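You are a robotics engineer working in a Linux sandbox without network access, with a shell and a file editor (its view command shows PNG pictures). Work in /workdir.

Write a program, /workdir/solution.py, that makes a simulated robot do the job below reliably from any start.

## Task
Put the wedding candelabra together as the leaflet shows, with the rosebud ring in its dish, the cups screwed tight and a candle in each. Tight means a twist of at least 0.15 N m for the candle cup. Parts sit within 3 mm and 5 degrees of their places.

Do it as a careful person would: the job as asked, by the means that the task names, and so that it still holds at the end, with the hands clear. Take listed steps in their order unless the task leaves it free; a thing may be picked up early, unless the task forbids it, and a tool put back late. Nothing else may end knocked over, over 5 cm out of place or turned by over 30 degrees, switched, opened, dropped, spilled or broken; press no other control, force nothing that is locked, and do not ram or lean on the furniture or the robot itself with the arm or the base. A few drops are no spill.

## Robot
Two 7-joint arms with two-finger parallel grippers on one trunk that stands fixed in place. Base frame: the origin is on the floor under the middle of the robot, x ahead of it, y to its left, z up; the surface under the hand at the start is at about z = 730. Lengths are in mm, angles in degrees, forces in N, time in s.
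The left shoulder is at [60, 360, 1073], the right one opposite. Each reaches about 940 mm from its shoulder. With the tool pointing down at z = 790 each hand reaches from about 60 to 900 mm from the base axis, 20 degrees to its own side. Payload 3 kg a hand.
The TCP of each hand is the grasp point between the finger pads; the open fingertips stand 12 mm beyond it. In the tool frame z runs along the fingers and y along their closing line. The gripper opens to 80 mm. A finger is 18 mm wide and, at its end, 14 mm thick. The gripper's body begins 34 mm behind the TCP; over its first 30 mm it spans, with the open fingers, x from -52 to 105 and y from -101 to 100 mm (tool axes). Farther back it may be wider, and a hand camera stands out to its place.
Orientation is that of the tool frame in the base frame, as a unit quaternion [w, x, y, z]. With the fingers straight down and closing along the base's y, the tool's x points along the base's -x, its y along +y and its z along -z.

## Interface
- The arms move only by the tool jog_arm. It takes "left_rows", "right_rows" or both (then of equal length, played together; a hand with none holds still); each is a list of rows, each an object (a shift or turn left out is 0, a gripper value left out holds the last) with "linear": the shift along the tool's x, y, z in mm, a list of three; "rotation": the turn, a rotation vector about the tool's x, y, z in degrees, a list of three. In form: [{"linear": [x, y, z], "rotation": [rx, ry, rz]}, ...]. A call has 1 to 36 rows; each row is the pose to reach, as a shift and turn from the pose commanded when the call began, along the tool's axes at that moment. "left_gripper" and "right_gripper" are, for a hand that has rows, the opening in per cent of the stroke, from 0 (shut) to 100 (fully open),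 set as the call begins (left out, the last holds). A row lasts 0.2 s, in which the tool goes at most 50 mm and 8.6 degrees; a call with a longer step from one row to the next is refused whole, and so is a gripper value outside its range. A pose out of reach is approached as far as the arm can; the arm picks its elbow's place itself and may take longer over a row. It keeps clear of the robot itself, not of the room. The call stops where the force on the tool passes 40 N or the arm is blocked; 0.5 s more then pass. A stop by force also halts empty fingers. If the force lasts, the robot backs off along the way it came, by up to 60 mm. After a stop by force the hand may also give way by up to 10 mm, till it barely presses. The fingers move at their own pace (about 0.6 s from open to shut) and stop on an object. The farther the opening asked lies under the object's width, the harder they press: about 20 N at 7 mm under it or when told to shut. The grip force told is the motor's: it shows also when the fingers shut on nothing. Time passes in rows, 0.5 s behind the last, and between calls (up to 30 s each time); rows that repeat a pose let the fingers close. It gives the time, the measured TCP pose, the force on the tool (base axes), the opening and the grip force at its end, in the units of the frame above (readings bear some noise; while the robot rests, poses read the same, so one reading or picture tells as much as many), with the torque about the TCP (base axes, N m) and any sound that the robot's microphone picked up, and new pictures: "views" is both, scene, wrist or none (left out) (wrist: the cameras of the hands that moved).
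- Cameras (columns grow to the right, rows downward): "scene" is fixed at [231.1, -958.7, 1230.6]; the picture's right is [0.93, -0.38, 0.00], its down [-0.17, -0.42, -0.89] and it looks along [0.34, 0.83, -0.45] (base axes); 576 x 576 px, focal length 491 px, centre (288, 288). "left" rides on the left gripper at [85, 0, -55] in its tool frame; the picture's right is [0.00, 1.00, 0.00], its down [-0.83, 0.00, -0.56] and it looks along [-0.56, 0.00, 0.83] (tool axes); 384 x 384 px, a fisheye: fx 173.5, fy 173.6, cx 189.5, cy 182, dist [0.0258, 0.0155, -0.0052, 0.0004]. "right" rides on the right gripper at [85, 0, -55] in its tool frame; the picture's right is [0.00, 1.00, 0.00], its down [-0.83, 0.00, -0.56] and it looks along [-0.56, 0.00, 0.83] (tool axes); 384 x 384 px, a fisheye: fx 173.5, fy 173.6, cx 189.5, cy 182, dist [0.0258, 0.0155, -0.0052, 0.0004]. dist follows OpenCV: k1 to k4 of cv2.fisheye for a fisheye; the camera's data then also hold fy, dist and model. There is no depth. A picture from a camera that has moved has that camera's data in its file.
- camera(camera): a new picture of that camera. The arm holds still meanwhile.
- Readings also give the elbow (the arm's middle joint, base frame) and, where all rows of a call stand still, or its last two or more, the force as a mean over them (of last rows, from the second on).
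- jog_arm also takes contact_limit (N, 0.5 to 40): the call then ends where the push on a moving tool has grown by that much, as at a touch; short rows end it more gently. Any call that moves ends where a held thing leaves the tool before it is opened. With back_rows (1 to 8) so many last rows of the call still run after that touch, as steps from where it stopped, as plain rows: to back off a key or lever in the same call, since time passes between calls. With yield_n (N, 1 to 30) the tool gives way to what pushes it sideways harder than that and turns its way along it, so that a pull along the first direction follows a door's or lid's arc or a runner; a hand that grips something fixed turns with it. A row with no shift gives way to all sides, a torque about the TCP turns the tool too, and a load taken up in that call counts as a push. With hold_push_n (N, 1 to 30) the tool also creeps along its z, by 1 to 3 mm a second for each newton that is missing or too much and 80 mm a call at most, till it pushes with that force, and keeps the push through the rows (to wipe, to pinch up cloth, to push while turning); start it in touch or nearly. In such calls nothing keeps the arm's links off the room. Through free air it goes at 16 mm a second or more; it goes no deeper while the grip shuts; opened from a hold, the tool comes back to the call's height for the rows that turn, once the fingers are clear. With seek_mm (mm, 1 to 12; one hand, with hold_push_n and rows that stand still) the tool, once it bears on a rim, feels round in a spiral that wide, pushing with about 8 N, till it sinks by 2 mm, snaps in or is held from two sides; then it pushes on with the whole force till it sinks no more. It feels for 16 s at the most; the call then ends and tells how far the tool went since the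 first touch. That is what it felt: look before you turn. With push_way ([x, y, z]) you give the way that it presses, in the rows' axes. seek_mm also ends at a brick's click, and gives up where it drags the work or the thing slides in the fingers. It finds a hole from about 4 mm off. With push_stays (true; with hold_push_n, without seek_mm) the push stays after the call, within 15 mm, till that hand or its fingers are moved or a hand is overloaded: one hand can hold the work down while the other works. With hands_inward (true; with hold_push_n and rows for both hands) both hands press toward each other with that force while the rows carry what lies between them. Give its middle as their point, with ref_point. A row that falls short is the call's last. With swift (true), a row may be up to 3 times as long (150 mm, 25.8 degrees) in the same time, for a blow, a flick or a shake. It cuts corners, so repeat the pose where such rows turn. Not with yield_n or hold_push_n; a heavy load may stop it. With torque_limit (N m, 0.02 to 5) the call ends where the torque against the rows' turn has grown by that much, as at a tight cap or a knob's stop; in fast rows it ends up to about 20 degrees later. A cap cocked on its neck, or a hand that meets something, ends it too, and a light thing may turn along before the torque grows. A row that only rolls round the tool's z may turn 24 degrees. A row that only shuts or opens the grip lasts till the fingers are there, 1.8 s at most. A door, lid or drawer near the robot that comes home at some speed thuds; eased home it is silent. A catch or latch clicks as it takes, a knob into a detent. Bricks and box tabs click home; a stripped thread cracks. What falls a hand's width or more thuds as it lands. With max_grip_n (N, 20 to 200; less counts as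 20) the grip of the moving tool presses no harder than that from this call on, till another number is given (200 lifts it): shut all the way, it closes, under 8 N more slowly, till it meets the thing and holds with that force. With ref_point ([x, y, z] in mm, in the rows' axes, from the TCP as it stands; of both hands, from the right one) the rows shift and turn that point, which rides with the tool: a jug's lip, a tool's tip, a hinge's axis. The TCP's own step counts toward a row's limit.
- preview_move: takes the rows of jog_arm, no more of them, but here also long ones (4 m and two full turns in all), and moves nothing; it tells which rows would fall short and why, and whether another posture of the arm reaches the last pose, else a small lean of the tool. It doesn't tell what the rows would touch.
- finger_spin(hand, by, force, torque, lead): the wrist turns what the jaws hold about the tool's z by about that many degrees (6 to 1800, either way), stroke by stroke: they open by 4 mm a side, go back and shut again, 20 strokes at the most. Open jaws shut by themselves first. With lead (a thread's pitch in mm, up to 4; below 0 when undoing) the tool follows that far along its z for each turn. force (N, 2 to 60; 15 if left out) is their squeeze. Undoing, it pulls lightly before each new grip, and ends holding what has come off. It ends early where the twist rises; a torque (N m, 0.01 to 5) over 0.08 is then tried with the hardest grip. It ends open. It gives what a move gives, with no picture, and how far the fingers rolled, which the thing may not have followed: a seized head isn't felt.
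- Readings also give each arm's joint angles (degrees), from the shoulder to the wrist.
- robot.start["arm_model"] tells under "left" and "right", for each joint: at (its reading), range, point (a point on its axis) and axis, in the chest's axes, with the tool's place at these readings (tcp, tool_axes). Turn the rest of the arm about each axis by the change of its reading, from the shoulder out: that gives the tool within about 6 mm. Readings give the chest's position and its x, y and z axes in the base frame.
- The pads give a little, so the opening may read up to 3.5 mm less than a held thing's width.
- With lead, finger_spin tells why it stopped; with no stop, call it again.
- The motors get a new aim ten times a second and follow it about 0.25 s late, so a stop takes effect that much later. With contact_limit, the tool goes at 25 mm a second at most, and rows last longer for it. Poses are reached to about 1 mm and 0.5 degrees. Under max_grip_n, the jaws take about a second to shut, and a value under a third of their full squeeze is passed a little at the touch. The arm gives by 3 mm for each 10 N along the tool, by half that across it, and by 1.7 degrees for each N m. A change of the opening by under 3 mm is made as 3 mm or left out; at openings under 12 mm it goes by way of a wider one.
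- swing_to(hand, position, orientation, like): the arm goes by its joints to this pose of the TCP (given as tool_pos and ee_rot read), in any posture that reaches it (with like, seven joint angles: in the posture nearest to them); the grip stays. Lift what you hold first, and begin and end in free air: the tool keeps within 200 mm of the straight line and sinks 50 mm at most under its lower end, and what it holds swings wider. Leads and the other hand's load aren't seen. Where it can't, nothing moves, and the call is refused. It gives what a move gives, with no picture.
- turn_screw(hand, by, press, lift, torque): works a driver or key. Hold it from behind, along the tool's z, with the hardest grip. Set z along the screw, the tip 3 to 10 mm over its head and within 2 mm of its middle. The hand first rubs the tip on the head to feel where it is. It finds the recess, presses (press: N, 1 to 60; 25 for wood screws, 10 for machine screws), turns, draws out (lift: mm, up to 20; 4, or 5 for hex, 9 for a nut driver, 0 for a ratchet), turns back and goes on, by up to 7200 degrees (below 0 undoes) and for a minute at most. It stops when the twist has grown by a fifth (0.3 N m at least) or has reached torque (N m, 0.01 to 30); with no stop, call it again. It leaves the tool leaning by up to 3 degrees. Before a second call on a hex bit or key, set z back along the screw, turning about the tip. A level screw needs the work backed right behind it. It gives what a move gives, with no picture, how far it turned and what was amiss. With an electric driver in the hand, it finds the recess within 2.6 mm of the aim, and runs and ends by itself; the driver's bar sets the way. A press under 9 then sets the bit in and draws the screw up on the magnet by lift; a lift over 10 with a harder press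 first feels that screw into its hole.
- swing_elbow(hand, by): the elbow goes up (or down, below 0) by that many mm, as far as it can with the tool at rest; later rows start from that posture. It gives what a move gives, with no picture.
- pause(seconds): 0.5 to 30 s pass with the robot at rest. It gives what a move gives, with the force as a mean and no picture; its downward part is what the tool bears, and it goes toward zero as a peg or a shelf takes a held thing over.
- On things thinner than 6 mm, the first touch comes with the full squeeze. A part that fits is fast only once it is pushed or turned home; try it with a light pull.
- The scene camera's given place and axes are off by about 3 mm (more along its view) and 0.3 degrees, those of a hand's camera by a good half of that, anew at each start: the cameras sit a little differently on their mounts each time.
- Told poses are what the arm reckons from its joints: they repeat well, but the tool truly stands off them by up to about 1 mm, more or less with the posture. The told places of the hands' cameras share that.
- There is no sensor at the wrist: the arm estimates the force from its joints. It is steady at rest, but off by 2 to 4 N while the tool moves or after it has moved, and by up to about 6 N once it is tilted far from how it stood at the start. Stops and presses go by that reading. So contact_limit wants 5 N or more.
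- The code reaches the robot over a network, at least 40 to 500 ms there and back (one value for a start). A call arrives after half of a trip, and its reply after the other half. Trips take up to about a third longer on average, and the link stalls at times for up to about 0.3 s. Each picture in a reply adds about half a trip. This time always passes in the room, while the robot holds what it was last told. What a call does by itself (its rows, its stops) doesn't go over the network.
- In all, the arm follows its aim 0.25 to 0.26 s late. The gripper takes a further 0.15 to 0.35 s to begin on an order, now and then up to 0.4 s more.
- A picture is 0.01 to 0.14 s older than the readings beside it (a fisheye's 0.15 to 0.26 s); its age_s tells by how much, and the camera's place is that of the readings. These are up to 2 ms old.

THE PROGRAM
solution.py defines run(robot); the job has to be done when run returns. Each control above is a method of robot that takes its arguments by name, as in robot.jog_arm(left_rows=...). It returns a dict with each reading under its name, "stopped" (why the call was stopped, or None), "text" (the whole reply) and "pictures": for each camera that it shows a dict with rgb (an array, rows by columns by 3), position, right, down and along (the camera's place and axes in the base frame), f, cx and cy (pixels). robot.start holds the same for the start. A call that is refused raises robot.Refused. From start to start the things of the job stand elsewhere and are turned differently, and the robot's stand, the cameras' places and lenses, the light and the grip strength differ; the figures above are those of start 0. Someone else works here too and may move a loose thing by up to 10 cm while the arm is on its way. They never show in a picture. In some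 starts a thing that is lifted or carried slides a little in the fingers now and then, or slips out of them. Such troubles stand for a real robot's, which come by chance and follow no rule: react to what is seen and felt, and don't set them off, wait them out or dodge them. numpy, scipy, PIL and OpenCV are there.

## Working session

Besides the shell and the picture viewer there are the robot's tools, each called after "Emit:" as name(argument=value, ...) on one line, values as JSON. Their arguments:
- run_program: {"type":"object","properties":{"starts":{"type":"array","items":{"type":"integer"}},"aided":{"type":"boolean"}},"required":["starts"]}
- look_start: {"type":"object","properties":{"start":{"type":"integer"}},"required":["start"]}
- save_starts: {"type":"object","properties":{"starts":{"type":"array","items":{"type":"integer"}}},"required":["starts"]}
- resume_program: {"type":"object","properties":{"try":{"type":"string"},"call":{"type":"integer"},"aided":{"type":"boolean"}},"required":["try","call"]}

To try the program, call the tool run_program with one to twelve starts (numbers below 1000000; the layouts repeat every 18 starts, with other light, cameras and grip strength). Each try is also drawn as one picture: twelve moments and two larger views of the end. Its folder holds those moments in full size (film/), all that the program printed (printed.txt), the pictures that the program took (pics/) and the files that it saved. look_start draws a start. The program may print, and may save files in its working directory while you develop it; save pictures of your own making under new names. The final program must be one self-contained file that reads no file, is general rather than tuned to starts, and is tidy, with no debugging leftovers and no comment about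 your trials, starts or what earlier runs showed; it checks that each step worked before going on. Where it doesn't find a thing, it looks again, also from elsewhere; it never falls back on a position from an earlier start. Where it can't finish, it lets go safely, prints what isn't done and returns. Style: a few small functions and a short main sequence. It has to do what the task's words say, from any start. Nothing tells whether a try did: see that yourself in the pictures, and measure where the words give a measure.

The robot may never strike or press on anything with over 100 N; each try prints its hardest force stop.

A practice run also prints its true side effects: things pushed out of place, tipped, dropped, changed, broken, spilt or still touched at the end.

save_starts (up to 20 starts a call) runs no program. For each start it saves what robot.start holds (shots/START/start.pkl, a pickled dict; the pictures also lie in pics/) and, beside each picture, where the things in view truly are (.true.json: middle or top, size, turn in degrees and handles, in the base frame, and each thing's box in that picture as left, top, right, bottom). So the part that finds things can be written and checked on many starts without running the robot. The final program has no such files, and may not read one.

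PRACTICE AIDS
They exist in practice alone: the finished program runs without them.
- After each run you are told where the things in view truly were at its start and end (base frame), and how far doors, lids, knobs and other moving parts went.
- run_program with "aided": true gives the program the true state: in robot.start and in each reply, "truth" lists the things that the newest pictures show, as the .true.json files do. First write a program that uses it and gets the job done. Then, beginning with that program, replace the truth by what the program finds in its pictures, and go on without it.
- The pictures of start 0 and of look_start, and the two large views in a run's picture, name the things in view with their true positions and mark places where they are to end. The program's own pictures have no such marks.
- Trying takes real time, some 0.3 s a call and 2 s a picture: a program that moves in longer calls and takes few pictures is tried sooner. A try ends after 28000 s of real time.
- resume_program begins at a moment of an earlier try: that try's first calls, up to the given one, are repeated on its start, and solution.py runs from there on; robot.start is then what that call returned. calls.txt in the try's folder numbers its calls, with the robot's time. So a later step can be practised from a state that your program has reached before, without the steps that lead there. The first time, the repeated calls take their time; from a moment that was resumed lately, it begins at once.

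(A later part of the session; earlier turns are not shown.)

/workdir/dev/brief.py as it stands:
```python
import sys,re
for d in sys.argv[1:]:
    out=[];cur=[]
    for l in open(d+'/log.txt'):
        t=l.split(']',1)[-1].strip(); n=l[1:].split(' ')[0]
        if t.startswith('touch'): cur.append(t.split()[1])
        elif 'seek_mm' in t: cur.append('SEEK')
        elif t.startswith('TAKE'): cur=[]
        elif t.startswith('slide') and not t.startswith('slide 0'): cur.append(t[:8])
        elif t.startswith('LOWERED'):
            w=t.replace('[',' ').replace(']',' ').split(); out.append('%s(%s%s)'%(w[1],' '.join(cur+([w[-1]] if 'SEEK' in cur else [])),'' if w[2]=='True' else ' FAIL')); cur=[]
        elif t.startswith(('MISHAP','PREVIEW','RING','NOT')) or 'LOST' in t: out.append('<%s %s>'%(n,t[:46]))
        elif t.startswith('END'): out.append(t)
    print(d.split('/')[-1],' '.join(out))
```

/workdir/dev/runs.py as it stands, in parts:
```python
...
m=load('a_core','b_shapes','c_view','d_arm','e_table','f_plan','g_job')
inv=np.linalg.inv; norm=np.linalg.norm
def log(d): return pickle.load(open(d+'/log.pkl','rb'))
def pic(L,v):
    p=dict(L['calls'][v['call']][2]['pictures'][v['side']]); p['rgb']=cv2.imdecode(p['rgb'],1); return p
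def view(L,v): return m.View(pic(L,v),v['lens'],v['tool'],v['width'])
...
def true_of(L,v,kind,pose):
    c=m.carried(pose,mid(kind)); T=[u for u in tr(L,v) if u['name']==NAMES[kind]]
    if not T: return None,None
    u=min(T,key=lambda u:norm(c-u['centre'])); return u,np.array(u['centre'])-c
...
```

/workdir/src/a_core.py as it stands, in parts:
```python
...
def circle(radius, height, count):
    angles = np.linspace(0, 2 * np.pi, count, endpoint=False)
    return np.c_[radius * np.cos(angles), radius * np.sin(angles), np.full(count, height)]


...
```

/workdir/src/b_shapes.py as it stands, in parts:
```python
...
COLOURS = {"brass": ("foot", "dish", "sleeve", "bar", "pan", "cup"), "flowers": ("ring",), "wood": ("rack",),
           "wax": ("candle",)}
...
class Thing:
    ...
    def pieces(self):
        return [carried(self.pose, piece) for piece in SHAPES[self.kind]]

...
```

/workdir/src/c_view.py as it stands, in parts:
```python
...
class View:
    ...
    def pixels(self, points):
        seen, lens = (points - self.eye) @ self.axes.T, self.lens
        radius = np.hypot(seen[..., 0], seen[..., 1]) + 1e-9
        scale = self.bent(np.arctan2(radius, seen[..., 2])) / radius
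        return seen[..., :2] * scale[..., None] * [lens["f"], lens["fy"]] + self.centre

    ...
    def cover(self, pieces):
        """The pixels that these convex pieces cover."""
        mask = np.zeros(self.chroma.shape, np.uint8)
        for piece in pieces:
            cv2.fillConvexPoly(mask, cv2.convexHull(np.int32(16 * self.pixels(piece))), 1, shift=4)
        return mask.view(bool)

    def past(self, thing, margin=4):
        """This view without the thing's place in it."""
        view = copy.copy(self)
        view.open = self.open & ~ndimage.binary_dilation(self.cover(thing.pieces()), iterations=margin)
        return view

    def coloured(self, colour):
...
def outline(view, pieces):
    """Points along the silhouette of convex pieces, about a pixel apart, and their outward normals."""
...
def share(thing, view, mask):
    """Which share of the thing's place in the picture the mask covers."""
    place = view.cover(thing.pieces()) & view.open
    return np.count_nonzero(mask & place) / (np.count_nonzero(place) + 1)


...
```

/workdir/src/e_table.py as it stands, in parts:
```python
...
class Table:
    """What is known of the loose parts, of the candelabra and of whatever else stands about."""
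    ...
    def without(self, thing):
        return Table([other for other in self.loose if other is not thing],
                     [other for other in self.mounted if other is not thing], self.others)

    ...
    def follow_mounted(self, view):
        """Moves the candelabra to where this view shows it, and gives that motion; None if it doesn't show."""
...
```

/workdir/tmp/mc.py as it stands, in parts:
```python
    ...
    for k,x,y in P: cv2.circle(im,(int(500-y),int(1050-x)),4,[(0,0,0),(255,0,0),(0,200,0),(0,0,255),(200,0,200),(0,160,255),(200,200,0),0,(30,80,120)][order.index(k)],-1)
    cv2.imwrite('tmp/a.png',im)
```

```bash
cd /workdir && cat dev/log.py && cat dev/runs.py | head -60 && grep -n -B45 -A25 "candle didn't go" runs/027_start25/log.txt | cut -c1-230
```

```text
# ================================================================ development logging
import pickle, time, traceback, sys
np.set_printoptions(precision=1, suppress=True, linewidth=200)
LOG = dict(views=[], calls=[]); JOB = []; OUT = open('log.txt', 'w')
def say(*a): print('[%d %.0f]' % (len(LOG['calls']), LOG.get('t', 0)), *a, file=OUT, flush=True)
class Spy:
    def __init__(s, r): s.r = r; s.start = r.start; s.Refused = r.Refused
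    def __getattr__(s, name):
        def call(**k):
            rep = getattr(s.r, name)(**k); LOG['t'] = rep.get('time_s', LOG.get('t', 0)); LOG['truth'] = rep.get('truth') or LOG.get('truth')
            keep = {a: b for a, b in rep.items() if a not in ('pictures',)}
            keep['pictures'] = {c: {**p, 'rgb': cv2.imencode('.png', p['rgb'])[1]} for c, p in (rep.get('pictures') or {}).items()}
            LOG['calls'].append((name, k, keep))
            if name == 'preview_move':
                if 'short' in rep['text']: say('    PREVIEW', rep['text'][:200])
            elif name != 'camera':
                h = k.get('hand') or ('left' if 'left_rows' in k else 'right')
                extra = [l for l in rep['text'].split('\n') if not l.startswith(('left', 'right', 'chest', 'time_s', 'stops so'))]
                if extra or 'contact_limit' in k: say('   ', name, h, [a for a in k if a in ('contact_limit', 'seek_mm')], rep[h + '_tool_pos'], 'F', rep[h + '_wrist_force'], 'w', rep[h + '_grip_width'], [e[:110] for e in extra])
            return rep
        return call
def hook(cls, name, before=None, after=None):
    f = getattr(cls, name)
    def g(*a, **k):
        b = before(*a, **k) if before else None
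        r = f(*a, **k)
        if after: after(r, b, *a, **k)
        return r
    setattr(cls, name, g)
NAMES = {'foot': 'candelabra foot', 'dish': 'flower dish', 'ring': 'rosebud ring', 'sleeve': 'column sleeve', 'bar': 'candelabra arm bar', 'pan': 'drip pan', 'cup': 'candle cup', 'candle': 'taper candle', 'rack': 'candle rack'}
def versus(t):
    c = carried(t.pose, (55 if t.kind == 'candle' else 59.5 if t.kind == 'foot' else MIDDLES[t.kind][2]) * Z)
    T = [u for u in LOG.get('truth') or [] if u['name'] == NAMES[t.kind]]
    if not T: return ''
    u = min(T, key=lambda u: norm(c - u['centre'])); return 'ERR %s %s tilt %s yaw %s' % (t.kind, c - u['centre'], u['tilt'], u['yaw'])
def state(job): return dict(loose=[(t.kind, t.pose) for t in job.table.loose], mounted=[(t.kind, t.pose) for t in job.table.mounted], held=job.held and (job.held.thing.kind, job.held.grip))
def looked(view, b, arm):
    LOG['views'].append(dict(call=len(LOG['calls']) - 1, tag=sys._getframe(3 if sys._getframe(2).f_code.co_name == 'sight_base' else 2).f_code.co_name, side=arm.side, tool=arm.pose, width=arm.width, lens=arm.lens_error, **state(JOB[0])))
hook(Arm, 'look', after=looked)
hook(Arm, 'swing', after=lambda r, b, arm, goal: say('swing', arm.side, r, b, arm.joints), before=lambda arm, goal: arm.joints)
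hook(Job, '__init__', after=lambda r, b, job, robot: JOB.append(job))
hook(Job, 'survey', after=lambda r, b, job, **k: say('survey', [a.lens_error for a in job.arms], 'lacks', [k for k in SHAPES if job.table.lacks(k)], [(t.kind, t.middle().round()) for t in job.table.loose if t.score and t.score < .68]))
hook(Job, 'take', before=lambda job, p: say('TAKE', p.thing.kind, p.arm.side, p.thing.middle(), 'cost %.0f' % p.cost, 'pick', p.arm.coded(p.thing.pose @ p.grip, 0)[[3, 5]], 'place', p.arm.coded(p.goal @ p.grip, 0)[[0, 1, 2, 3, 5]]),
     after=lambda r, b, job, p: say('  took', p.arm.width, p.arm.joints.round()))
hook(Job, 'drag', before=lambda job, t, arm, a, b: say('DRAG', t.kind, t.middle(), arm.coded(a, 0), arm.coded(b, 0)))
hook(Job, 'approach', after=lambda r, b, job, arm, thing, *a: say('  seen', r.middle() - thing.middle(), versus(r)))
hook(Job, 'sight_slide', before=lambda job, v: job.held.grip, after=lambda r, b, job, v: say('  slide %.0f' % norm((job.held.grip - b)[:3, 3]), versus(job.held_part())))
hook(Table, 'follow_mounted', before=lambda t, v: t.mounted[0].pose, after=lambda r, b, t, v: say('  base', 'LOST' if r is None else '', (t.mounted[0].pose - b)[:3, 3], 'yaw %.1f' % bearing(t.mounted[0].pose[:3, 0]), versus(t.mounted[0]), versus(t.mounted[-1])))
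hook(Arm, 'touch', after=lambda r, b, arm, *a: say('  touch %.1f' % r))
hook(Job, 'seat', after=lambda r, b, job, p: say('  SEATED', p.thing.kind, r))
_lower = Job.lower
def lower(arm, place, kind):
    r = _lower(arm, place, kind); say('  LOWERED', kind, r, (arm.pose - place)[:3, 3]); return r
Job.lower = staticmethod(lower)
hook(Job, 'drop_ring', after=lambda r, b, job, arm, place, *a: say('  LOWERED ring', r, (arm.pose - place)[:3, 3]))
_ro = ring_offset
def ring_offset(view, base):
    r = _ro(view, base); g = lambda n: [np.array(u['centre'][:2]) for u in LOG.get('truth') or [] if u['name'] == NAMES[n]]
    say('  RING', r[:2], g('ring') and g('ring')[0] - g('foot')[0]); return r
hook(Table, 'shows', after=lambda r, b, t, v, p: r or say('  NOT SHOWN', p.kind))
hook(Mishap, '__init__', before=lambda e, *a: say('MISHAP', *a))
_run = run
def run(robot):
    LOG['start'] = {k: v for k, v in robot.start.items() if k != 'pictures'}
    try: _run(Spy(robot))
    except Exception: say(traceback.format_exc()); print(traceback.format_exc()[-600:])
    finally:
        say('END', 'cpu %.0f' % time.process_time()); LOG['others'] = JOB[0].table.others; pickle.dump(LOG, open('log.pkl', 'wb'))
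from off import *
m=load('a_core','b_shapes','c_view','d_arm','e_table','f_plan','g_job')
inv=np.linalg.inv; norm=np.linalg.norm
def log(d): return pickle.load(open(d+'/log.pkl','rb'))
def pic(L,v):
    p=dict(L['calls'][v['call']][2]['pictures'][v['side']]); p['rgb']=cv2.imdecode(p['rgb'],1); return p
def view(L,v): return m.View(pic(L,v),v['lens'],v['tool'],v['width'])
def tr(L,v): return L['calls'][v['call']][2].get('truth') or []
def mid(kind): return (55 if kind=='candle' else 59.5 if kind=='foot' else m.MIDDLES[kind][2])*m.Z
def true_of(L,v,kind,pose):
    c=m.carried(pose,mid(kind)); T=[u for u in tr(L,v) if u['name']==NAMES[kind]]
    if not T: return None,None
    u=min(T,key=lambda u:norm(c-u['centre'])); return u,np.array(u['centre'])-c
class FakeRobot:
    def __init__(s,L): s.start=L['start']
def job_at(L,call):
    """the job's state as of the last picture up to this call, with the arms as they stood at the call"""
    v=[v for v in L['views'] if v['call']<=call][-1]; J=m.Job(FakeRobot(L))
    J.table=m.Table([m.Thing(k,p) for k,p in v['loose']],[m.Thing(k,p) for k,p in v['mounted']],L['others'])
    r=[c[2] for c in L['calls'][:call+1] if 'left_tool_pos' in c[2]][-1]
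    for a in J.arms: a.note(r)
    return J,v
def top(J,name='a'):
    h=np.maximum(J.table.others,m.stamped(J.table.pieces())); im=cv2.applyColorMap(np.uint8(np.clip((h-730)*(h>0),0,255)),cv2.COLORMAP_TURBO); im[h==0]=255
    cv2.imwrite('/workdir/tmp/%s.png'%name,cv2.resize(im[::-1,::-1],None,fx=2,fy=2,interpolation=cv2.INTER_NEAREST))
183-[487 932]   base  [ 0.9 -0.8  0. ] yaw 73.5 ERR foot [-1.1  0.4  0.5] tilt 0 yaw 163.0 ERR cup [-0.9  1.2 -0.5] tilt 0 yaw 131.0
184-[491 937]     jog_arm right ['contact_limit'] [414.2, 41.0, 873.9] F [-1.2, 0.9, -0.6] w 43.9 []
185-[492 966]     finger_spin right [] [414.6, 40.1, 873.4] F [-0.1, 0.6, -1.2] w 43.9 ['fingers rolled: 400.0', 'strokes: 4']
186-[493 968]     jog_arm right ['contact_limit'] [413.1, 40.9, 872.2] F [-1.2, 0.5, -0.1] w 43.9 []
187-[494 996]     finger_spin right [] [413.5, 40.8, 870.6] F [0.1, 0.2, -1.5] w 44.5 ['fingers rolled: 400.0', 'strokes: 4']
188-[495 999]     jog_arm right ['contact_limit'] [414.1, 40.9, 871.8] F [0.5, 1.4, -0.8] w 44.5 []
189-[496 1025]     finger_spin right [] [414.1, 41.4, 870.9] F [-1.4, 0.7, -1.2] w 44.5 ['fingers rolled: 271.0', 'strokes: 4', 'stopped: the twist at the wrist rose to the torque asked for']
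190-[498 1028] TAKE candle right [ 752.  -244.9  791.8] cost 1 pick [68.5  0. ] place [391.9 -33.6 945.   73.5   0. ]
191-[507 1038]   seen [ 0.6  0.6 -0.2] ERR candle [-0.4  1.6  0.6] tilt 0 yaw -97.0
192-[508 1041]     jog_arm right ['contact_limit'] [751.9, -244.2, 826.2] F [-1.5, 1.6, -1.5] w 38.4 []
193-[510 1045]   took 19.4 [ -0.  40.  12.  90. -10.  51. -54.]
194-[514 1050]   base  [-0.7  1.1 -0. ] yaw 74.3 ERR foot [-0.8  1.5  0.5] tilt 0 yaw 164.0 ERR cup [-1.6  1.6 -0. ] tilt 0 yaw 110.0
195-[519 1060]     jog_arm right ['contact_limit'] [391.6, -32.7, 953.7] F [-0.5, 3.8, -0.9] w 19.4 []
196-[520 1062]     jog_arm right ['contact_limit'] [391.1, -32.3, 945.8] F [-0.1, 0.5, -0.5] w 19.4 ['stopped in row 9 (right hand): the force on the tool changed by as much as was asked; the commanded pose now l']
197-[520 1062]   touch 0.1
198-[520 1062]   LOWERED candle True [-0.1  0.3  0.1]
199-[522 1065]   SEATED candle True
200-[527 1070]   base  [-0.4  0.9 -0. ] yaw 73.5 ERR foot [-1.2  2.3  0.5] tilt 0 yaw 164.0 ERR candle [-1.2  2.3 -0. ] tilt 0 yaw -91.0
201-[527 1070] TAKE candle right [ 759.4 -180.4  791.8] cost 2 pick [68.5  0. ] place [ 368.6 -106.5  945.    73.5    0. ]
202-[537 1081]   seen [ 0.5 -0.1 -0.2] ERR candle [-0.1  1.5  0.6] tilt 0 yaw -97.0
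203-[538 1084]     jog_arm right ['contact_limit'] [760.2, -180.8, 825.9] F [-1.0, -0.1, -0.7] w 38.4 []
204-[540 1088]   took 19.0 [ 11.  43.   4.  84.  -4.  53. -52.]
205-[544 1093]   base  [ 0.5 -0.8 -0. ] yaw 74.3 ERR foot [-0.8  1.5  0.5] tilt 0 yaw 164.0 ERR candle [-0.8  1.5 -0. ] tilt 0 yaw -91.0
206-[550 1104]     jog_arm right ['contact_limit'] [370.4, -107.5, 955.1] F [-1.4, 1.8, 0.0] w 19.0 []
207-[551 1107]     jog_arm right ['contact_limit'] [370.6, -107.8, 945.8] F [-0.9, 1.7, 0.0] w 19.0 ['stopped in row 10 (right hand): the force on the tool changed by as much as was asked; the commanded pose now ']
208-[551 1107]   touch -0.0
209-[551 1107]   LOWERED candle True [ 0.5 -0.  -0. ]
210-[553 1110]   SEATED candle True
211-[557 1114]   base  [-1.   1.1 -0. ] yaw 74.2 ERR foot [-1.7  2.6  0.5] tilt 0 yaw 164.0 ERR candle [-2.   1.5 -0. ] tilt 0 yaw -90.0
212-[557 1114] TAKE candle right [ 766.8 -115.8  791.8] cost 6 pick [158.5  30. ] place [411.5  43.6 945.   59.2  30. ]
213-[565 1122]   seen [-0.8 -0.2  0.1] ERR candle [-2.   1.   0.9] tilt 0 yaw -97.0
214-[566 1125]     jog_arm right ['contact_limit'] [765.8, -116.0, 825.5] F [-1.1, 0.6, -0.6] w 38.1 []
215-[568 1130]   took 19.4 [  24.   40.   -5.   95.  -38.   27. -106.]
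216-[572 1135]   base  [-0.2 -2.3  0. ] yaw 74.7 ERR foot [-2.   0.3  0.5] tilt 0 yaw 164.0 ERR candle [-1.5 -0.9 -0. ] tilt 0 yaw -90.0
217-[577 1143]     jog_arm right ['contact_limit'] [410.7, 41.7, 966.3] F [0.1, 0.6, 1.0] w 19.4 ['stopped in row 16 (right hand): the force on the tool changed by as much as was asked; the commanded pose now ']
218-[577 1143]   touch 21.6
219-[578 1160]     jog_arm right ['seek_mm'] [413.3, 37.5, 964.3] F [0.8, 2.6, 7.2] w 19.4 ['the right tool went since the first touch: [2.2, -4.9, -1.8]']
220-[578 1160]   LOWERED candle False [ 2.7 -4.2 19.6]
221-[579 1161]   SEATED candle False
222-[583 1164]   base  [0.3 0.1 0. ] yaw 74.7 ERR foot [-1.7  0.5  0.5] tilt 0 yaw 164.0 ERR candle [-1.3 -0.8 -0. ] tilt 0 yaw -90.0
223-[588 1173]     jog_arm right ['contact_limit'] [411.2, 42.4, 964.5] F [-0.9, 0.9, 0.0] w 19.4 ['stopped in row 18 (right hand): the force on the tool changed by as much as was asked; the commanded pose now ']
224-[588 1173]   touch 19.8
225-[589 1190]     jog_arm right ['seek_mm'] [413.5, 46.8, 962.1] F [-0.6, 0.9, 5.5] w 19.4 ['the right tool went since the first touch: [2.6, 4.3, -1.8]']
226-[589 1190]   LOWERED candle False [ 2.5  5.  17.4]
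227-[590 1191]   SEATED candle False
228:[590 1191] MISHAP the candle didn't go onto its seat
229-[597 1205]     jog_arm right ['contact_limit'] [765.8, -115.7, 847.7] F [-0.8, 0.7, 1.2] w 19.4 ['stopped in row 19 (right hand): the force on the tool changed by as much as was asked; the commanded pose now ']
230-[597 1205]   touch 22.1
231-[599 1208] TAKE candle right [ 765.9 -116.   791.9] cost 6 pick [158.5  30. ] place [411.   41.7 945.   89.7  30. ]
232-[602 1211] MISHAP the candle isn't where it was
233-[602 1211] DRAG candle [712.8 -98.  740.5] [ 712.8  -75.4  750.  -180.    -0.    32.     0. ] [ 712.8   24.6  750.  -180.    -0.    32.     0. ]
234-[613 1238]   seen [ 2.6 -7.  -0. ] ERR candle [ 14.4  -4.3 -16.5] tilt 116 yaw -120.0
235-[615 1244]     jog_arm left ['contact_limit'] [715.9, -82.4, 762.7] F [-0.3, -0.2, 1.6] w 79.9 []
236-[616 1248]     jog_arm left ['contact_limit'] [714.9, -82.2, 745.2] F [-0.7, -0.1, 2.6] w 79.9 ['stopped in row 15 (left hand): the force on the tool changed by as much as was asked; the commanded pose now l']
237-[616 1248]   touch -4.8
238-[618 1254]     jog_arm left ['contact_limit'] [714.8, 17.4, 746.3] F [-1.1, -0.9, 1.3] w 79.9 []
239-[669 1314] survey [array([ 1.5, -0.4,  0. ]), array([ 1.7, -1.3, -2.3])] lacks [] []
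240-[669 1314] TAKE candle right [695.1 -14.8 740.7] cost 10 pick [10.  0.] place [409.2  44.7 945.  119.7  90. ]
241-[677 1327]   seen [-0.5 -0.4  0.1] ERR candle [-2.3  0.5  0.8] tilt 90 yaw 100.0
242-[678 1330]     jog_arm right ['contact_limit'] [661.4, -21.0, 744.1] F [-0.7, 0.5, 0.1] w 37.4 []
243-[680 1334]   took 18.7 [30. 46. -1. 92.  1. 42. 19.]
244-[685 1342]   base  [0.4 1.1 0. ] yaw 74.0 ERR foot [-1.3  1.5  0.5] tilt 0 yaw 164.0 ERR candle [-1.8  0.6 -0. ] tilt 0 yaw -90.0
245-[685 1342]   slide 0 ERR candle [ 1.1 -2.3  0.5] tilt 90 yaw -151.0
246-[691 1355]     jog_arm right ['contact_limit'] [411.1, 45.0, 952.6] F [-3.2, 1.2, -0.5] w 18.7 []
247-[692 1357]     jog_arm right ['contact_limit'] [410.6, 45.4, 948.2] F [-2.9, -0.5, 0.0] w 18.7 ['stopped in row 6 (right hand): the force on the tool changed by as much as was asked; the commanded pose now l']
248-[692 1357]   touch 3.5
249-[693 1374]     jog_arm right ['seek_mm'] [411.3, 44.1, 947.2] F [-1.6, 1.1, 6.6] w 18.7 ['the right tool went since the first touch: [1.0, -1.3, -1.0]']
250-[693 1374]   LOWERED candle True [ 0.7 -1.3  2.5]
251-[695 1378]   SEATED candle True
252-[700 1384]   base  [-0.5  0.8  0. ] yaw 74.2 ERR foot [-1.8  2.4  0.5] tilt 0 yaw 164.0 ERR candle [-1.5  2.4 -0. ] tilt 0 yaw 134.0
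253-[702 1389] END cpu 53
```

```bash
cd /workdir && cat > tmp/v.py <<'E'
import sys; sys.path.insert(0,'dev')
from runs import *
L=log(sys.argv[1]); a,b=int(sys.argv[2]),int(sys.argv[3])
ims=[]
for v in L['views']:
    if a<=v['call']<=b:
        V=view(L,v); im=cv2.resize(pic(L,v)['rgb'][...,::-1].copy(),None,fx=1.5,fy=1.5)
        if v['held']:
            t=m.Thing(v['held'][0],v['tool']@inv(v['held'][1]))
            pts,_=m.outline(V,t.pieces())
            for p in V.pixels(pts)[::3]: cv2.circle(im,tuple(np.int32(p*1.5+.5)),1,(255,0,0),-1)
            print(v['call'],v['tag'],true_of(L,v,t.kind,t.pose))
        cv2.putText(im,'%d %s'%(v['call'],v['tag']),(5,20),0,.6,(0,0,255),2); ims.append(im)
while len(ims)%3: ims.append(ims[0]*0)
cv2.imwrite('tmp/a.png',np.vstack([np.hstack(ims[i:i+3]) for i in range(0,len(ims),3)]))
E
python3 tmp/v.py runs/027_start25 562 603 | cut -c1-400
```

```text
571 sight_from_above ({'name': 'taper candle', 'centre': [433.0, 41.0, 1043.0], 'size': [21.0, 21.0, 110.0], 'yaw': 164.0, 'tilt': 0, 'foot_top_z': [988.0, 1098.0]}, array([-1.22, -1.87, -0.58]))
582 sight_from_above ({'name': 'taper candle', 'centre': [431.0, 38.0, 1045.0], 'size': [21.0, 21.0, 110.0], 'yaw': 166.0, 'tilt': 2, 'foot_top_z': [990.0, 1100.0]}, array([-1.51, -2.07,  1.22]))
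```

View /workdir/tmp/a.png

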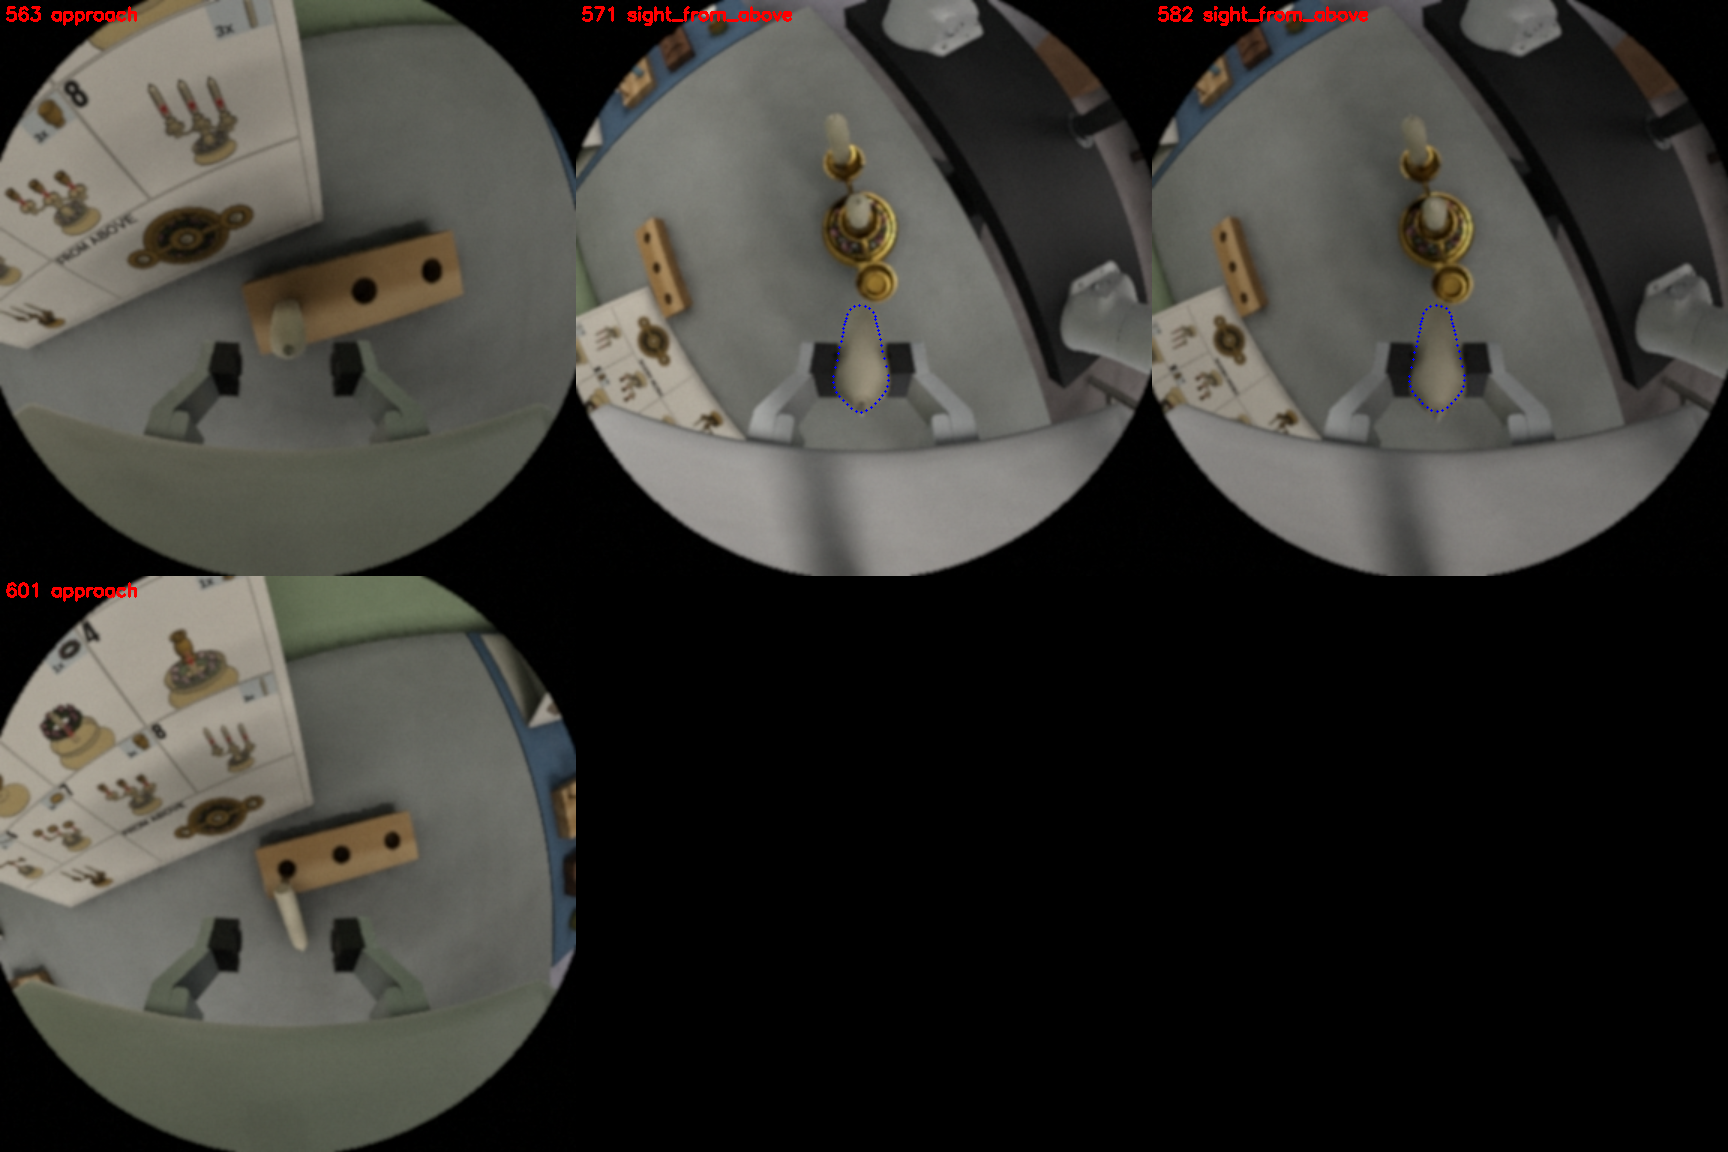

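```bash
cd /workdir && grep -n -B42 -A28 "cup didn't go" runs/027_start32/log.txt | cut -c1-200; grep -n -B12 -A18 "didn't come up" runs/027_start32/log.txt | cut -c1-250
```

```text
139-[453 864] swing right True [  0.3 -43.2 -37.3 152.1 -26.8  67.1 -17.4] [-38.9 -34.2  -1.3 153.2  -0.9  61.  -39.6]
140-[461 874]   seen [-0.4  1.2  0.1] ERR cup [-0.4  0.1  0.6] tilt 90 yaw -146.0
141-[462 877]     jog_arm left ['contact_limit'] [533.7, 70.7, 746.3] F [-1.0, 0.1, 1.7] w 44.3 []
142-[464 881]   took 28.3 [  16.   33.   13.  119.   10.   36. -128.]
143-[468 886]   base  [-0.4 -0.2  0. ] yaw 14.7 ERR foot [-0.4 -0.2  0.5] tilt 0 yaw -165.0 ERR cup [-0.4 -0.2 -0. ] tilt 0 yaw 76.0
144-[468 886]   slide 0 ERR cup [-0.1 -0.2  0.1] tilt 75 yaw -148.0
145-[473 896]     jog_arm left ['contact_limit'] [544.3, -162.2, 873.6] F [3.0, -1.7, 0.7] w 28.3 ['stopped in row 17 (left hand): the force on the tool changed by as much as was asked; the commanded 
146-[473 896]   touch 2.0
147-[476 902]     jog_arm left ['contact_limit'] [540.5, -155.7, 871.6] F [3.5, -1.7, 1.4] w 28.3 ['stopped in row 9 (left hand): the force on the tool changed by as much as was asked; the commanded p
148-[476 902]   touch 0.0
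149-[476 902]   LOWERED cup True [-0.2  0.   0. ]
150-[478 905]   SEATED cup True
151-[483 911]   base  [-0.5 -0.1  0. ] yaw 14.5 ERR foot [-1.   0.7  0.5] tilt 0 yaw -165.0 ERR cup [-0.5  0.3 -0.5] tilt 0 yaw -150.0
152-[486 914]   base  [ 0.6 -0.3  0. ] yaw 14.5 ERR foot [-0.4  0.5  0.5] tilt 0 yaw -165.0 ERR cup [ 0.1  0.  -0.5] tilt 0 yaw -150.0
153-[490 921]     jog_arm left ['contact_limit'] [542.0, -154.9, 873.9] F [-1.0, 0.1, 0.7] w 44.3 []
154-[491 952]     finger_spin left [] [542.1, -155.2, 872.8] F [0.0, 0.1, 0.5] w 44.8 ['fingers rolled: 400.0', 'strokes: 4']
155-[492 954]     jog_arm left ['contact_limit'] [542.5, -154.5, 873.1] F [-0.2, -1.1, 0.0] w 44.8 []
156-[493 986]     finger_spin left [] [542.4, -154.8, 872.1] F [-0.6, -0.4, 1.1] w 44.5 ['fingers rolled: 400.0', 'strokes: 4']
157-[494 988]     jog_arm left ['contact_limit'] [542.3, -154.9, 871.1] F [-0.2, 0.2, 0.0] w 44.5 []
158-[495 1016]     finger_spin left [] [542.1, -154.6, 870.3] F [0.5, -0.1, 1.1] w 44.3 ['fingers rolled: 301.0', 'strokes: 4', 'stopped: the twist at the wrist rose to the torque asked for']
159-[497 1020] TAKE cup right [ 668.1 -281.   744.3] cost 45 pick [104.1  -0. ] place [ 693.2 -116.   871.5  104.5  -90. ]
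160-[509 1038]   seen [-0.1  0.1  0.8] ERR cup [-1.   0.2  1.1] tilt 90 yaw -83.0
161-[510 1041]     jog_arm right ['contact_limit'] [666.6, -274.0, 745.4] F [-1.0, -1.7, 0.5] w 44.1 []
162-[512 1044]   took 27.9 [ -4.  38.  12. 112. -13.  32. -88.]
163-[516 1049]   base  [-1.1  0.4  0. ] yaw 14.6 ERR foot [-0.5  0.9  0.5] tilt 0 yaw -165.0 ERR cup [-1.   0.3 -0. ] tilt 0 yaw -168.0
164-[516 1049]   slide 0 ERR cup [-0.3  0.3  0. ] tilt 90 yaw 129.0
165-[522 1062]     jog_arm right ['contact_limit'] [686.4, -117.7, 879.2] F [2.0, -2.3, 3.7] w 27.9 ['stopped in row 13 (right hand): the force on the tool changed by as much as was asked; the command
166-[522 1062]   touch 7.7
167-[525 1066]     jog_arm right ['contact_limit'] [692.1, -115.2, 880.1] F [1.0, -3.1, 0.8] w 27.9 ['stopped in row 7 (right hand): the force on the tool changed by as much as was asked; the commande
168-[525 1066]   touch 8.6
169-[526 1084]     jog_arm right ['seek_mm'] [688.9, -120.2, 878.9] F [1.4, -3.6, 7.0] w 27.9 ['the right tool went since the first touch: [-3.1, -4.1, -1.0]']
170-[526 1084]   LOWERED cup False [-3.1 -4.6  7.4]
171-[527 1085]   SEATED cup False
172-[532 1092]   base  [ 0.1 -0.1  0. ] yaw 14.5 ERR foot [-0.4  0.8  0.5] tilt 0 yaw -165.0 ERR cup [-0.9  0.2 -0. ] tilt 0 yaw -168.0
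173-[532 1092]   slide 0 ERR cup [-0.5  0.5  0. ] tilt 90 yaw 68.0
174-[538 1105]     jog_arm right ['contact_limit'] [686.1, -116.9, 878.5] F [1.0, -1.8, 3.5] w 27.9 ['stopped in row 15 (right hand): the force on the tool changed by as much as was asked; the command
175-[538 1105]   touch 7.0
176-[541 1110]     jog_arm right ['contact_limit'] [692.5, -115.0, 879.9] F [1.0, -2.7, 4.0] w 27.9 ['stopped in row 6 (right hand): the force on the tool changed by as much as was asked; the commande
177-[541 1110]   touch 8.4
178-[542 1127]     jog_arm right ['seek_mm'] [689.6, -119.6, 878.9] F [2.6, -1.8, 6.1] w 27.9 ['the right tool went since the first touch: [-2.9, -3.6, -0.9]']
179-[542 1127]   LOWERED cup False [-2.6 -3.9  7.4]
180-[543 1128]   SEATED cup False
181:[543 1128] MISHAP the cup didn't go onto its seat
182-[552 1147]     jog_arm right ['contact_limit'] [666.8, -273.4, 758.0] F [-0.2, -0.5, 1.2] w 27.9 []
183-[553 1150]     jog_arm right ['contact_limit'] [667.0, -273.9, 745.3] F [-1.4, -0.9, 1.4] w 27.9 ['stopped in row 12 (right hand): the force on the tool changed by as much as was asked; the comman
184-[553 1150]   touch 0.1
185-[555 1154] TAKE cup right [ 668.3 -280.8  745.1] cost 64 pick [-76.   0.] place [ 692.1 -115.6  871.5  104.5   90. ]
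186-[565 1172]   seen [-5.7 -1.3  0.2] ERR cup [-1.4 -0.   0.2] tilt 90 yaw -166.0
187-[566 1175]     jog_arm right ['contact_limit'] [661.0, -274.5, 745.1] F [-0.2, -1.2, 2.1] w 44.1 []
188-[568 1179]   took 27.6 [ 32.  40. -24. 112.  28.  34.  65.]
189-[573 1188]   base  [-0.2  0.   0. ] yaw 14.6 ERR foot [-0.6  0.8  0.5] tilt 0 yaw -165.0 ERR cup [-1.1  0.2 -0. ] tilt 0 yaw -168.0
190-[573 1188]   slide 0 ERR cup [ 0.4 -1.2  0.7] tilt 89 yaw 15.0
191-[578 1200]     jog_arm right ['contact_limit'] [685.3, -117.4, 876.0] F [-0.3, -0.4, -1.7] w 27.6 ['stopped in row 16 (right hand): the force on the tool changed by as much as was asked; the comma
192-[578 1200]   touch 4.0
193-[581 1205]     jog_arm right ['contact_limit'] [692.5, -115.3, 873.7] F [0.7, 0.7, -1.6] w 27.6 ['stopped in row 8 (right hand): the force on the tool changed by as much as was asked; the commande
194-[581 1205]   touch 1.8
195-[581 1205]   LOWERED cup True [0.6 0.3 1.8]
196-[583 1208]   SEATED cup True
197-[590 1218]   base  [ 0.1  0.9 -0. ] yaw 14.4 ERR foot [-0.6  1.7  0.5] tilt 0 yaw -165.0 ERR cup [-1.   1.  -0.5] tilt 0 yaw 57.0
198-[593 1221]   base  [ 0.6 -0.9  0. ] yaw 14.2 ERR foot [0.  0.8 0.5] tilt 0 yaw -165.0 ERR cup [-0.4 -0.  -0.5] tilt 0 yaw 57.0
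199-[597 1228]     jog_arm right ['contact_limit'] [692.6, -116.2, 873.3] F [-0.7, -2.2, 1.0] w 43.5 []
200-[598 1258]     finger_spin right [] [692.3, -116.3, 872.3] F [-0.3, -1.3, 1.4] w 44.8 ['fingers rolled: 400.0', 'strokes: 4']
201-[599 1260]     jog_arm right ['contact_limit'] [692.8, -116.3, 872.1] F [-0.8, -0.8, 1.1] w 44.8 []
202-[600 1291]     finger_spin right [] [692.4, -116.0, 870.5] F [-0.1, -0.9, 1.3] w 44.1 ['fingers rolled: 400.0', 'strokes: 4']
203-[601 1293]     jog_arm right ['contact_limit'] [692.3, -116.1, 871.5] F [-1.0, -2.4, 0.7] w 44.1 []
204-[602 1321]     finger_spin right [] [693.6, -116.2, 870.9] F [-1.7, -1.6, 0.4] w 44.8 ['fingers rolled: 291.0', 'strokes: 4', 'stopped: the twist at the wrist rose to the torque asked for']
205-[604 1324] TAKE candle right [ 779.9 -211.6  790.9] cost 0 pick [81.6  0. ] place [ 617.  -135.2  945.    74.2    0. ]
206-[613 1335]   seen [ 0.2  0.4 -0.1] ERR candle [-0.9  0.8 -0.2] tilt 0 yaw -84.0
207-[614 1338]     jog_arm right ['contact_limit'] [779.7, -212.1, 824.3] F [0.7, -1.6, 0.4] w 37.8 []
208-[616 1343]   took 19.2 [  4.  46.  10.  79.  -9.  56. -66.]
209-[621 1349]   base  [ 0.3 -0.   0. ] yaw 14.1 ERR foot [-0.7  0.7  0.5] tilt 0 yaw -166.0 ERR cup [-0.  -0.2 -0. ] tilt 0 yaw 38.0
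90-[292 513]   base  [0.4 0.6 0. ] yaw 14.2 ERR foot [-0.3  0.4  0.5] tilt 0 yaw -165.0 ERR pan [-0.3  0.4  0. ] tilt 0 yaw -161.0
91-[297 522]     jog_arm left ['contact_limit'] [545.9, -160.7, 861.2] F [-0.3, -0.1, 2.1] w 47.9 ['stopped in row 19 (left hand): the force on the tool changed by as much as was asked; the commanded pose now l']
92-[297 522]   touch 5.9
93-[300 528]     jog_arm left ['contact_limit'] [542.9, -154.4, 853.7] F [-1.0, 0.0, 1.3] w 47.9 ['stopped in row 12 (left hand): the force on the tool changed by as much as was asked; the commanded pose now l']
94-[300 528]   touch -1.6
95-[300 528]   LOWERED pan True [ 0.  -0.5 -1.6]
96-[302 532]   SEATED pan True
97-[305 534]   base  [-0.4  0.1  0. ] yaw 14.4 ERR foot [-0.8  0.5  0.5] tilt 0 yaw -165.0 ERR pan [-1.3  0.1  0. ] tilt 0 yaw 14.0
98-[305 534] TAKE pan left [621.3 251.6 736. ] cost 3 pick [-62.5  15. ] place [ 693.8 -115.1  857.1 -165.6   15. ]
99-[314 548]   seen [0.1 0.4 0.2] ERR pan [-0.7  0.   0.2] tilt 0 yaw -112.0
100-[315 551]     jog_arm left ['contact_limit'] [621.5, 252.0, 746.7] F [-1.3, 1.2, 0.7] w 63.8 []
101-[317 555]     jog_arm left [] [621.2, 251.9, 781.5] F [-0.3, -0.2, -0.8] w 30.6 ['stopped in row 6 (left hand): the held thing left the tool; the commanded pose is now the measured one']
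102:[317 555] MISHAP the pan didn't come up: stopped in row 6 (left hand): the held thing left the tool; the commanded pose is now the measured one
103-[370 621] survey [array([-0.2,  0.2,  1.8]), array([-0.3,  1. ,  0.7])] lacks [] []
104-[370 621] TAKE pan left [618.7 250.9 736.1] cost 3 pick [-59.5  15. ] place [ 693.8 -115.1  857.  -165.6   15. ]
105-[379 638]   seen [-0.1 -0.2  0.3] ERR pan [-0.4 -0.4  0.4] tilt 0 yaw -109.0
106-[380 641]     jog_arm left ['contact_limit'] [619.1, 250.4, 745.8] F [-0.8, -0.9, 0.8] w 63.6 []
107-[382 645]   took 48.5 [-28.  47.  44. 110. -52.  57. -12.]
108-[385 649]   base  [ 0.9 -0.6  0. ] yaw 14.2 ERR foot [ 0.1 -0.1  0.5] tilt 0 yaw -165.0 ERR pan [-0.5 -0.3  0. ] tilt 0 yaw 14.0
109-[390 660]     jog_arm left ['contact_limit'] [696.7, -123.5, 861.9] F [0.0, 0.7, 2.4] w 48.3 ['stopped in row 20 (left hand): the force on the tool changed by as much as was asked; the commanded pose now l']
110-[390 660]   touch 5.5
111-[393 666]     jog_arm left ['contact_limit'] [695.3, -116.3, 854.2] F [-0.9, 0.3, 2.6] w 48.3 ['stopped in row 13 (left hand): the force on the tool changed by as much as was asked; the commanded pose now l']
112-[393 666]   touch -2.2
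113-[393 666]   LOWERED pan True [ 0.8 -0.2 -2.2]
114-[395 669]   SEATED pan True
115-[398 672]   base  [-1.3  0.1  0. ] yaw 14.0 ERR foot [-1.2 -0.   0.5] tilt 0 yaw -165.0 ERR pan [-0.5 -0.1  0. ] tilt 0 yaw 146.0
116-[398 672] TAKE cup right [560.5 133.  744.3] cost 26 pick [-42.3 -15. ] place [ 617.4 -133.2  871.5  104.    75. ]
117-[401 684] swing left True [-151.2   67.9  123.5  148.7  -50.6   86.7    3.2] [-39.1 -34.4  -1.3 153.3  -0.8  60.8 -39.8]
118-[410 696]   seen [-1.2  0.2  0.3] ERR cup [-0.7  0.1  0.6] tilt 90 yaw -43.0
119-[411 699]     jog_arm right ['contact_limit'] [553.7, 138.4, 746.0] F [-0.2, -0.7, 1.1] w 44.1 []
120-[413 702]   took 28.3 [-95. -64. 133.  86.  37.  49.  74.]
```

```bash
cd /workdir && python3 dev/brief.py runs/01[5-9]_* runs/02*_* 2>/dev/null | grep -o "\(candle\|cup\|pan\|bar\|sleeve\|dish\|ring\)([^)]*SEEK[^)]*)" | sed 's/(.*FAIL)/ FAIL/; s/(.*)/ ok/' | sort | uniq -c; python3 dev/brief.py runs/01[5-9]_* runs/02*_* 2>/dev/null | grep -o "candle([^)]*SEEK[^)]*)" | tr '\n' ' '; python3 dev/brief.py runs/01[5-9]_* runs/02*_* 2>/dev/null | grep -o "candle(" | wc -l;  python3 dev/brief.py runs/01[5-9]_* runs/02*_* 2>/dev/null | grep -o "[a-z]*([^)]*FAIL)" | tr '\n' ' '
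```

```text
0
```

```bash
cd /workdir && ls runs | tr '\n' ' '; cat dev/brief.py
```

```text
002_start0 003_start0 004_start0 005_start0 006_start0 007_start0 008_start0 009_start0 010_start0 011_start0 012_start0 013_start0 014_start0 015_start0 016_start0 017_start1 017_start2 017_start3 017_start4 017_start5 017_start6 017_start7 017_start8 017_start9 018_start0 018_start10 018_start11 018_start12 018_start13 018_start14 018_start15 018_start16 018_start17 019_start11 019_start12 019_start2 020_start11 021_start0 021_start1 021_start10 021_start11 021_start13 021_start3 021_start4 021_start5 021_start6 021_start7 021_start8 021_start9 022_start0 022_start14 022_start3 022_start4 022_start6 022_start8 023_start15 023_start6 024_start11 024_start15 024_start16 024_start17 024_start5 024_start7 024_start9 025_start18 025_start19 025_start20 025_start23 025_start27 025_start28 025_start30 025_start31 026_start21 026_start22 026_start24 027_start25 027_start26 027_start29 027_start32 027_start33 027_start34 027_start35 import sys,re
for d in sys.argv[1:]:
    out=[];cur=[]
    for l in open(d+'/log.txt'):
        t=l.split(']',1)[-1].strip(); n=l[1:].split(' ')[0]
        if t.startswith('touch'): cur.append(t.split()[1])
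        elif 'seek_mm' in t: cur.append('SEEK')
        elif t.startswith('TAKE'): cur=[]
        elif t.startswith('slide') and not t.startswith('slide 0'): cur.append(t[:8])
        elif t.startswith('LOWERED'):
            w=t.replace('[',' ').replace(']',' ').split(); out.append('%s(%s%s)'%(w[1],' '.join(cur+([w[-1]] if 'SEEK' in cur else [])),'' if w[2]=='True' else ' FAIL')); cur=[]
        elif t.startswith(('MISHAP','PREVIEW','RING','NOT')) or 'LOST' in t: out.append('<%s %s>'%(n,t[:46]))
        elif t.startswith('END'): out.append(t)
    print(d.split('/')[-1],' '.join(out))
```

```bash
cd /workdir && for d in runs/01[7-9]_* runs/02*_*; do python3 dev/brief.py $d 2>/dev/null; done > tmp/allbrief.txt; grep -o "\(candle\|cup\|pan\|bar\|sleeve\|dish\|ring\)([^)]*SEEK[^)]*)" tmp/allbrief.txt | sed 's/(.*FAIL)/ FAIL/; s/(.*)/ ok/' | sort | uniq -c; grep -o "candle([^)]*SEEK[^)]*)" tmp/allbrief.txt | tr '\n' ' '; grep -o "candle(" tmp/allbrief.txt | wc -l;  grep  "^02[1-7]" tmp/allbrief.txt | grep -o "^[0-9]*_start[0-9]*\|[a-z]*([^)]*FAIL)" | tr '\n' ' '
```

```text
     18 bar ok
      4 candle FAIL
      7 candle ok
     13 cup FAIL
     18 cup ok
     19 dish ok
      1 pan FAIL
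     23 pan ok
      9 ring ok
      6 sleeve ok
candle(SEEK SEEK -2.8) candle(SEEK -0.9) candle(SEEK SEEK SEEK -3.5) candle(SEEK SEEK SEEK SEEK 4.7 FAIL) candle(SEEK SEEK SEEK SEEK 11.6 FAIL) candle(3.4 SEEK 3.4) candle(5.7 SEEK 5.5) candle(16.5 SEEK -1.2) candle(21.6 SEEK 19.6 FAIL) candle(19.8 SEEK 17.4 FAIL) candle(3.5 SEEK 2.5) 107
021_start0 021_start1 cup(SEEK SEEK SEEK SEEK 1.1 FAIL) 021_start10 021_start11 021_start13 cup(SEEK SEEK SEEK SEEK 1.6 FAIL) 021_start3 cup(SEEK SEEK SEEK SEEK 2.3 FAIL) cup(SEEK SEEK SEEK SEEK 1.6 FAIL) cup(SEEK SEEK SEEK SEEK 1.4 FAIL) cup(SEEK SEEK SEEK SEEK 1.5 FAIL) cup(SEEK SEEK SEEK SEEK 1.7 FAIL) cup(SEEK SEEK SEEK SEEK 2.2 FAIL) 021_start4 021_start5 candle(SEEK SEEK SEEK SEEK 4.7 FAIL) 021_start6 ring( FAIL) 021_start7 021_start8 pan(SEEK SEEK SEEK SEEK 5.1 FAIL) candle(SEEK SEEK SEEK SEEK 11.6 FAIL) 021_start9 cup(SEEK SEEK SEEK SEEK 1.8 FAIL) cup(SEEK SEEK SEEK SEEK 1.4 FAIL) 022_start0 022_start14 022_start3 022_start4 022_start6 022_start8 023_start15 023_start6 024_start11 024_start15 024_start16 024_start17 024_start5 024_start7 024_start9 025_start18 025_start19 025_start20 025_start23 025_start27 025_start28 025_start30 025_start31 026_start21 026_start22 026_start24 027_start25 candle(21.6 SEEK 19.6 FAIL) candle(19.8 SEEK 17.4 FAIL) 027_start26 027_start29 027_start32 cup(7.7 8.6 SEEK 7.4 FAIL) cup(7.0 8.4 SEEK 7.4 FAIL) 027_start33 027_start34 027_start35 
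```

```bash
cd /workdir && cat > tmp/allshow.py <<'E'
import sys,glob; sys.path.insert(0,'dev')
from runs import *
from collections import defaultdict
R=defaultdict(list)
for d in sorted(glob.glob('runs/02[457]_*')):
    try: L=log(d)
    except Exception as e: print(d,e); continue
    for v in L['views']:
        if v['tag']!='sight_from_aside' or len(v['mounted'])<6: continue
        V=view(L,v); T=m.Table([],[m.Thing(k,p) for k,p in v['mounted']],None)
        if T.follow_mounted(V) is None: continue
        for i,part in enumerate(T.mounted):
            if part.kind not in ('pan','cup','candle'): continue
            W=V
            for o in T.without(part).mounted: W=W.past(o,1)
            col=[c for c,k in m.COLOURS.items() if part.kind in k][0]
            n=np.count_nonzero(W.cover(part.pieces())&W.open)
            R[part.kind].append((round(m.share(part,W,W.coloured(col)),2) if n>=60 else 9,n,d[5:],v['call'],i,len(T.mounted)))
for k,r in R.items():
    r.sort(); print(k,len(r),'hidden',sum(x[0]==9 for x in r),r[:10])
E
time python3 tmp/allshow.py
```

```text
pan 510 hidden 34 [(np.float64(0.4), np.int64(147), '024_start11', 565, 6, 14), (np.float64(0.44), np.int64(147), '027_start26', 552, 6, 14), (np.float64(0.49), np.int64(151), '024_start7', 673, 6, 13), (np.float64(0.51), np.int64(130), '027_start32', 634, 7, 12), (np.float64(0.51), np.int64(139), '027_start26', 552, 7, 14), (np.float64(0.51), np.int64(143), '024_start11', 542, 6, 13), (np.float64(0.51), np.int64(143), '027_start35', 521, 6, 13), (np.float64(0.53), np.int64(130), '027_start26', 524, 7, 13), (np.float64(0.54), np.int64(150), '027_start26', 524, 6, 13), (np.float64(0.55), np.int64(151), '025_start31', 487, 6, 13)]
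cup 312 hidden 167 [(np.float64(0.23), np.int64(241), '025_start23', 468, 10, 12), (np.float64(0.23), np.int64(280), '025_start31', 360, 8, 10), (np.float64(0.28), np.int64(268), '024_start9', 346, 8, 10), (np.float64(0.3), np.int64(85), '025_start19', 453, 9, 10), (np.float64(0.31), np.int64(264), '027_start34', 480, 8, 11), (np.float64(0.32), np.int64(261), '027_start26', 493, 9, 12), (np.float64(0.32), np.int64(325), '024_start9', 287, 8, 9), (np.float64(0.32), np.int64(353), '025_start20', 412, 10, 11), (np.float64(0.33), np.int64(247), '025_start23', 468, 9, 12), (np.float64(0.33), np.int64(281), '025_start31', 457, 9, 12)]
candle 121 hidden 5 [(np.float64(0.61), np.int64(389), '025_start28', 522, 12, 13), (np.float64(0.65), np.int64(400), '025_start28', 548, 12, 14), (np.float64(0.66), np.int64(421), '025_start28', 548, 11, 14), (np.float64(0.71), np.int64(361), '025_start28', 548, 13, 14), (np.float64(0.71), np.int64(421), '025_start28', 522, 11, 13), (np.float64(0.76), np.int64(381), '025_start30', 605, 12, 13), (np.float64(0.76), np.int64(402), '024_start7', 698, 11, 14), (np.float64(0.77), np.int64(242), '027_start35', 553, 12, 14), (np.float64(0.78), np.int64(375), '024_start7', 698, 12, 14), (np.float64(0.79), np.int64(380), '025_start20', 518, 12, 14)]
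real	0m28.200s
user	0m27.718s
sys	0m0.599s
```

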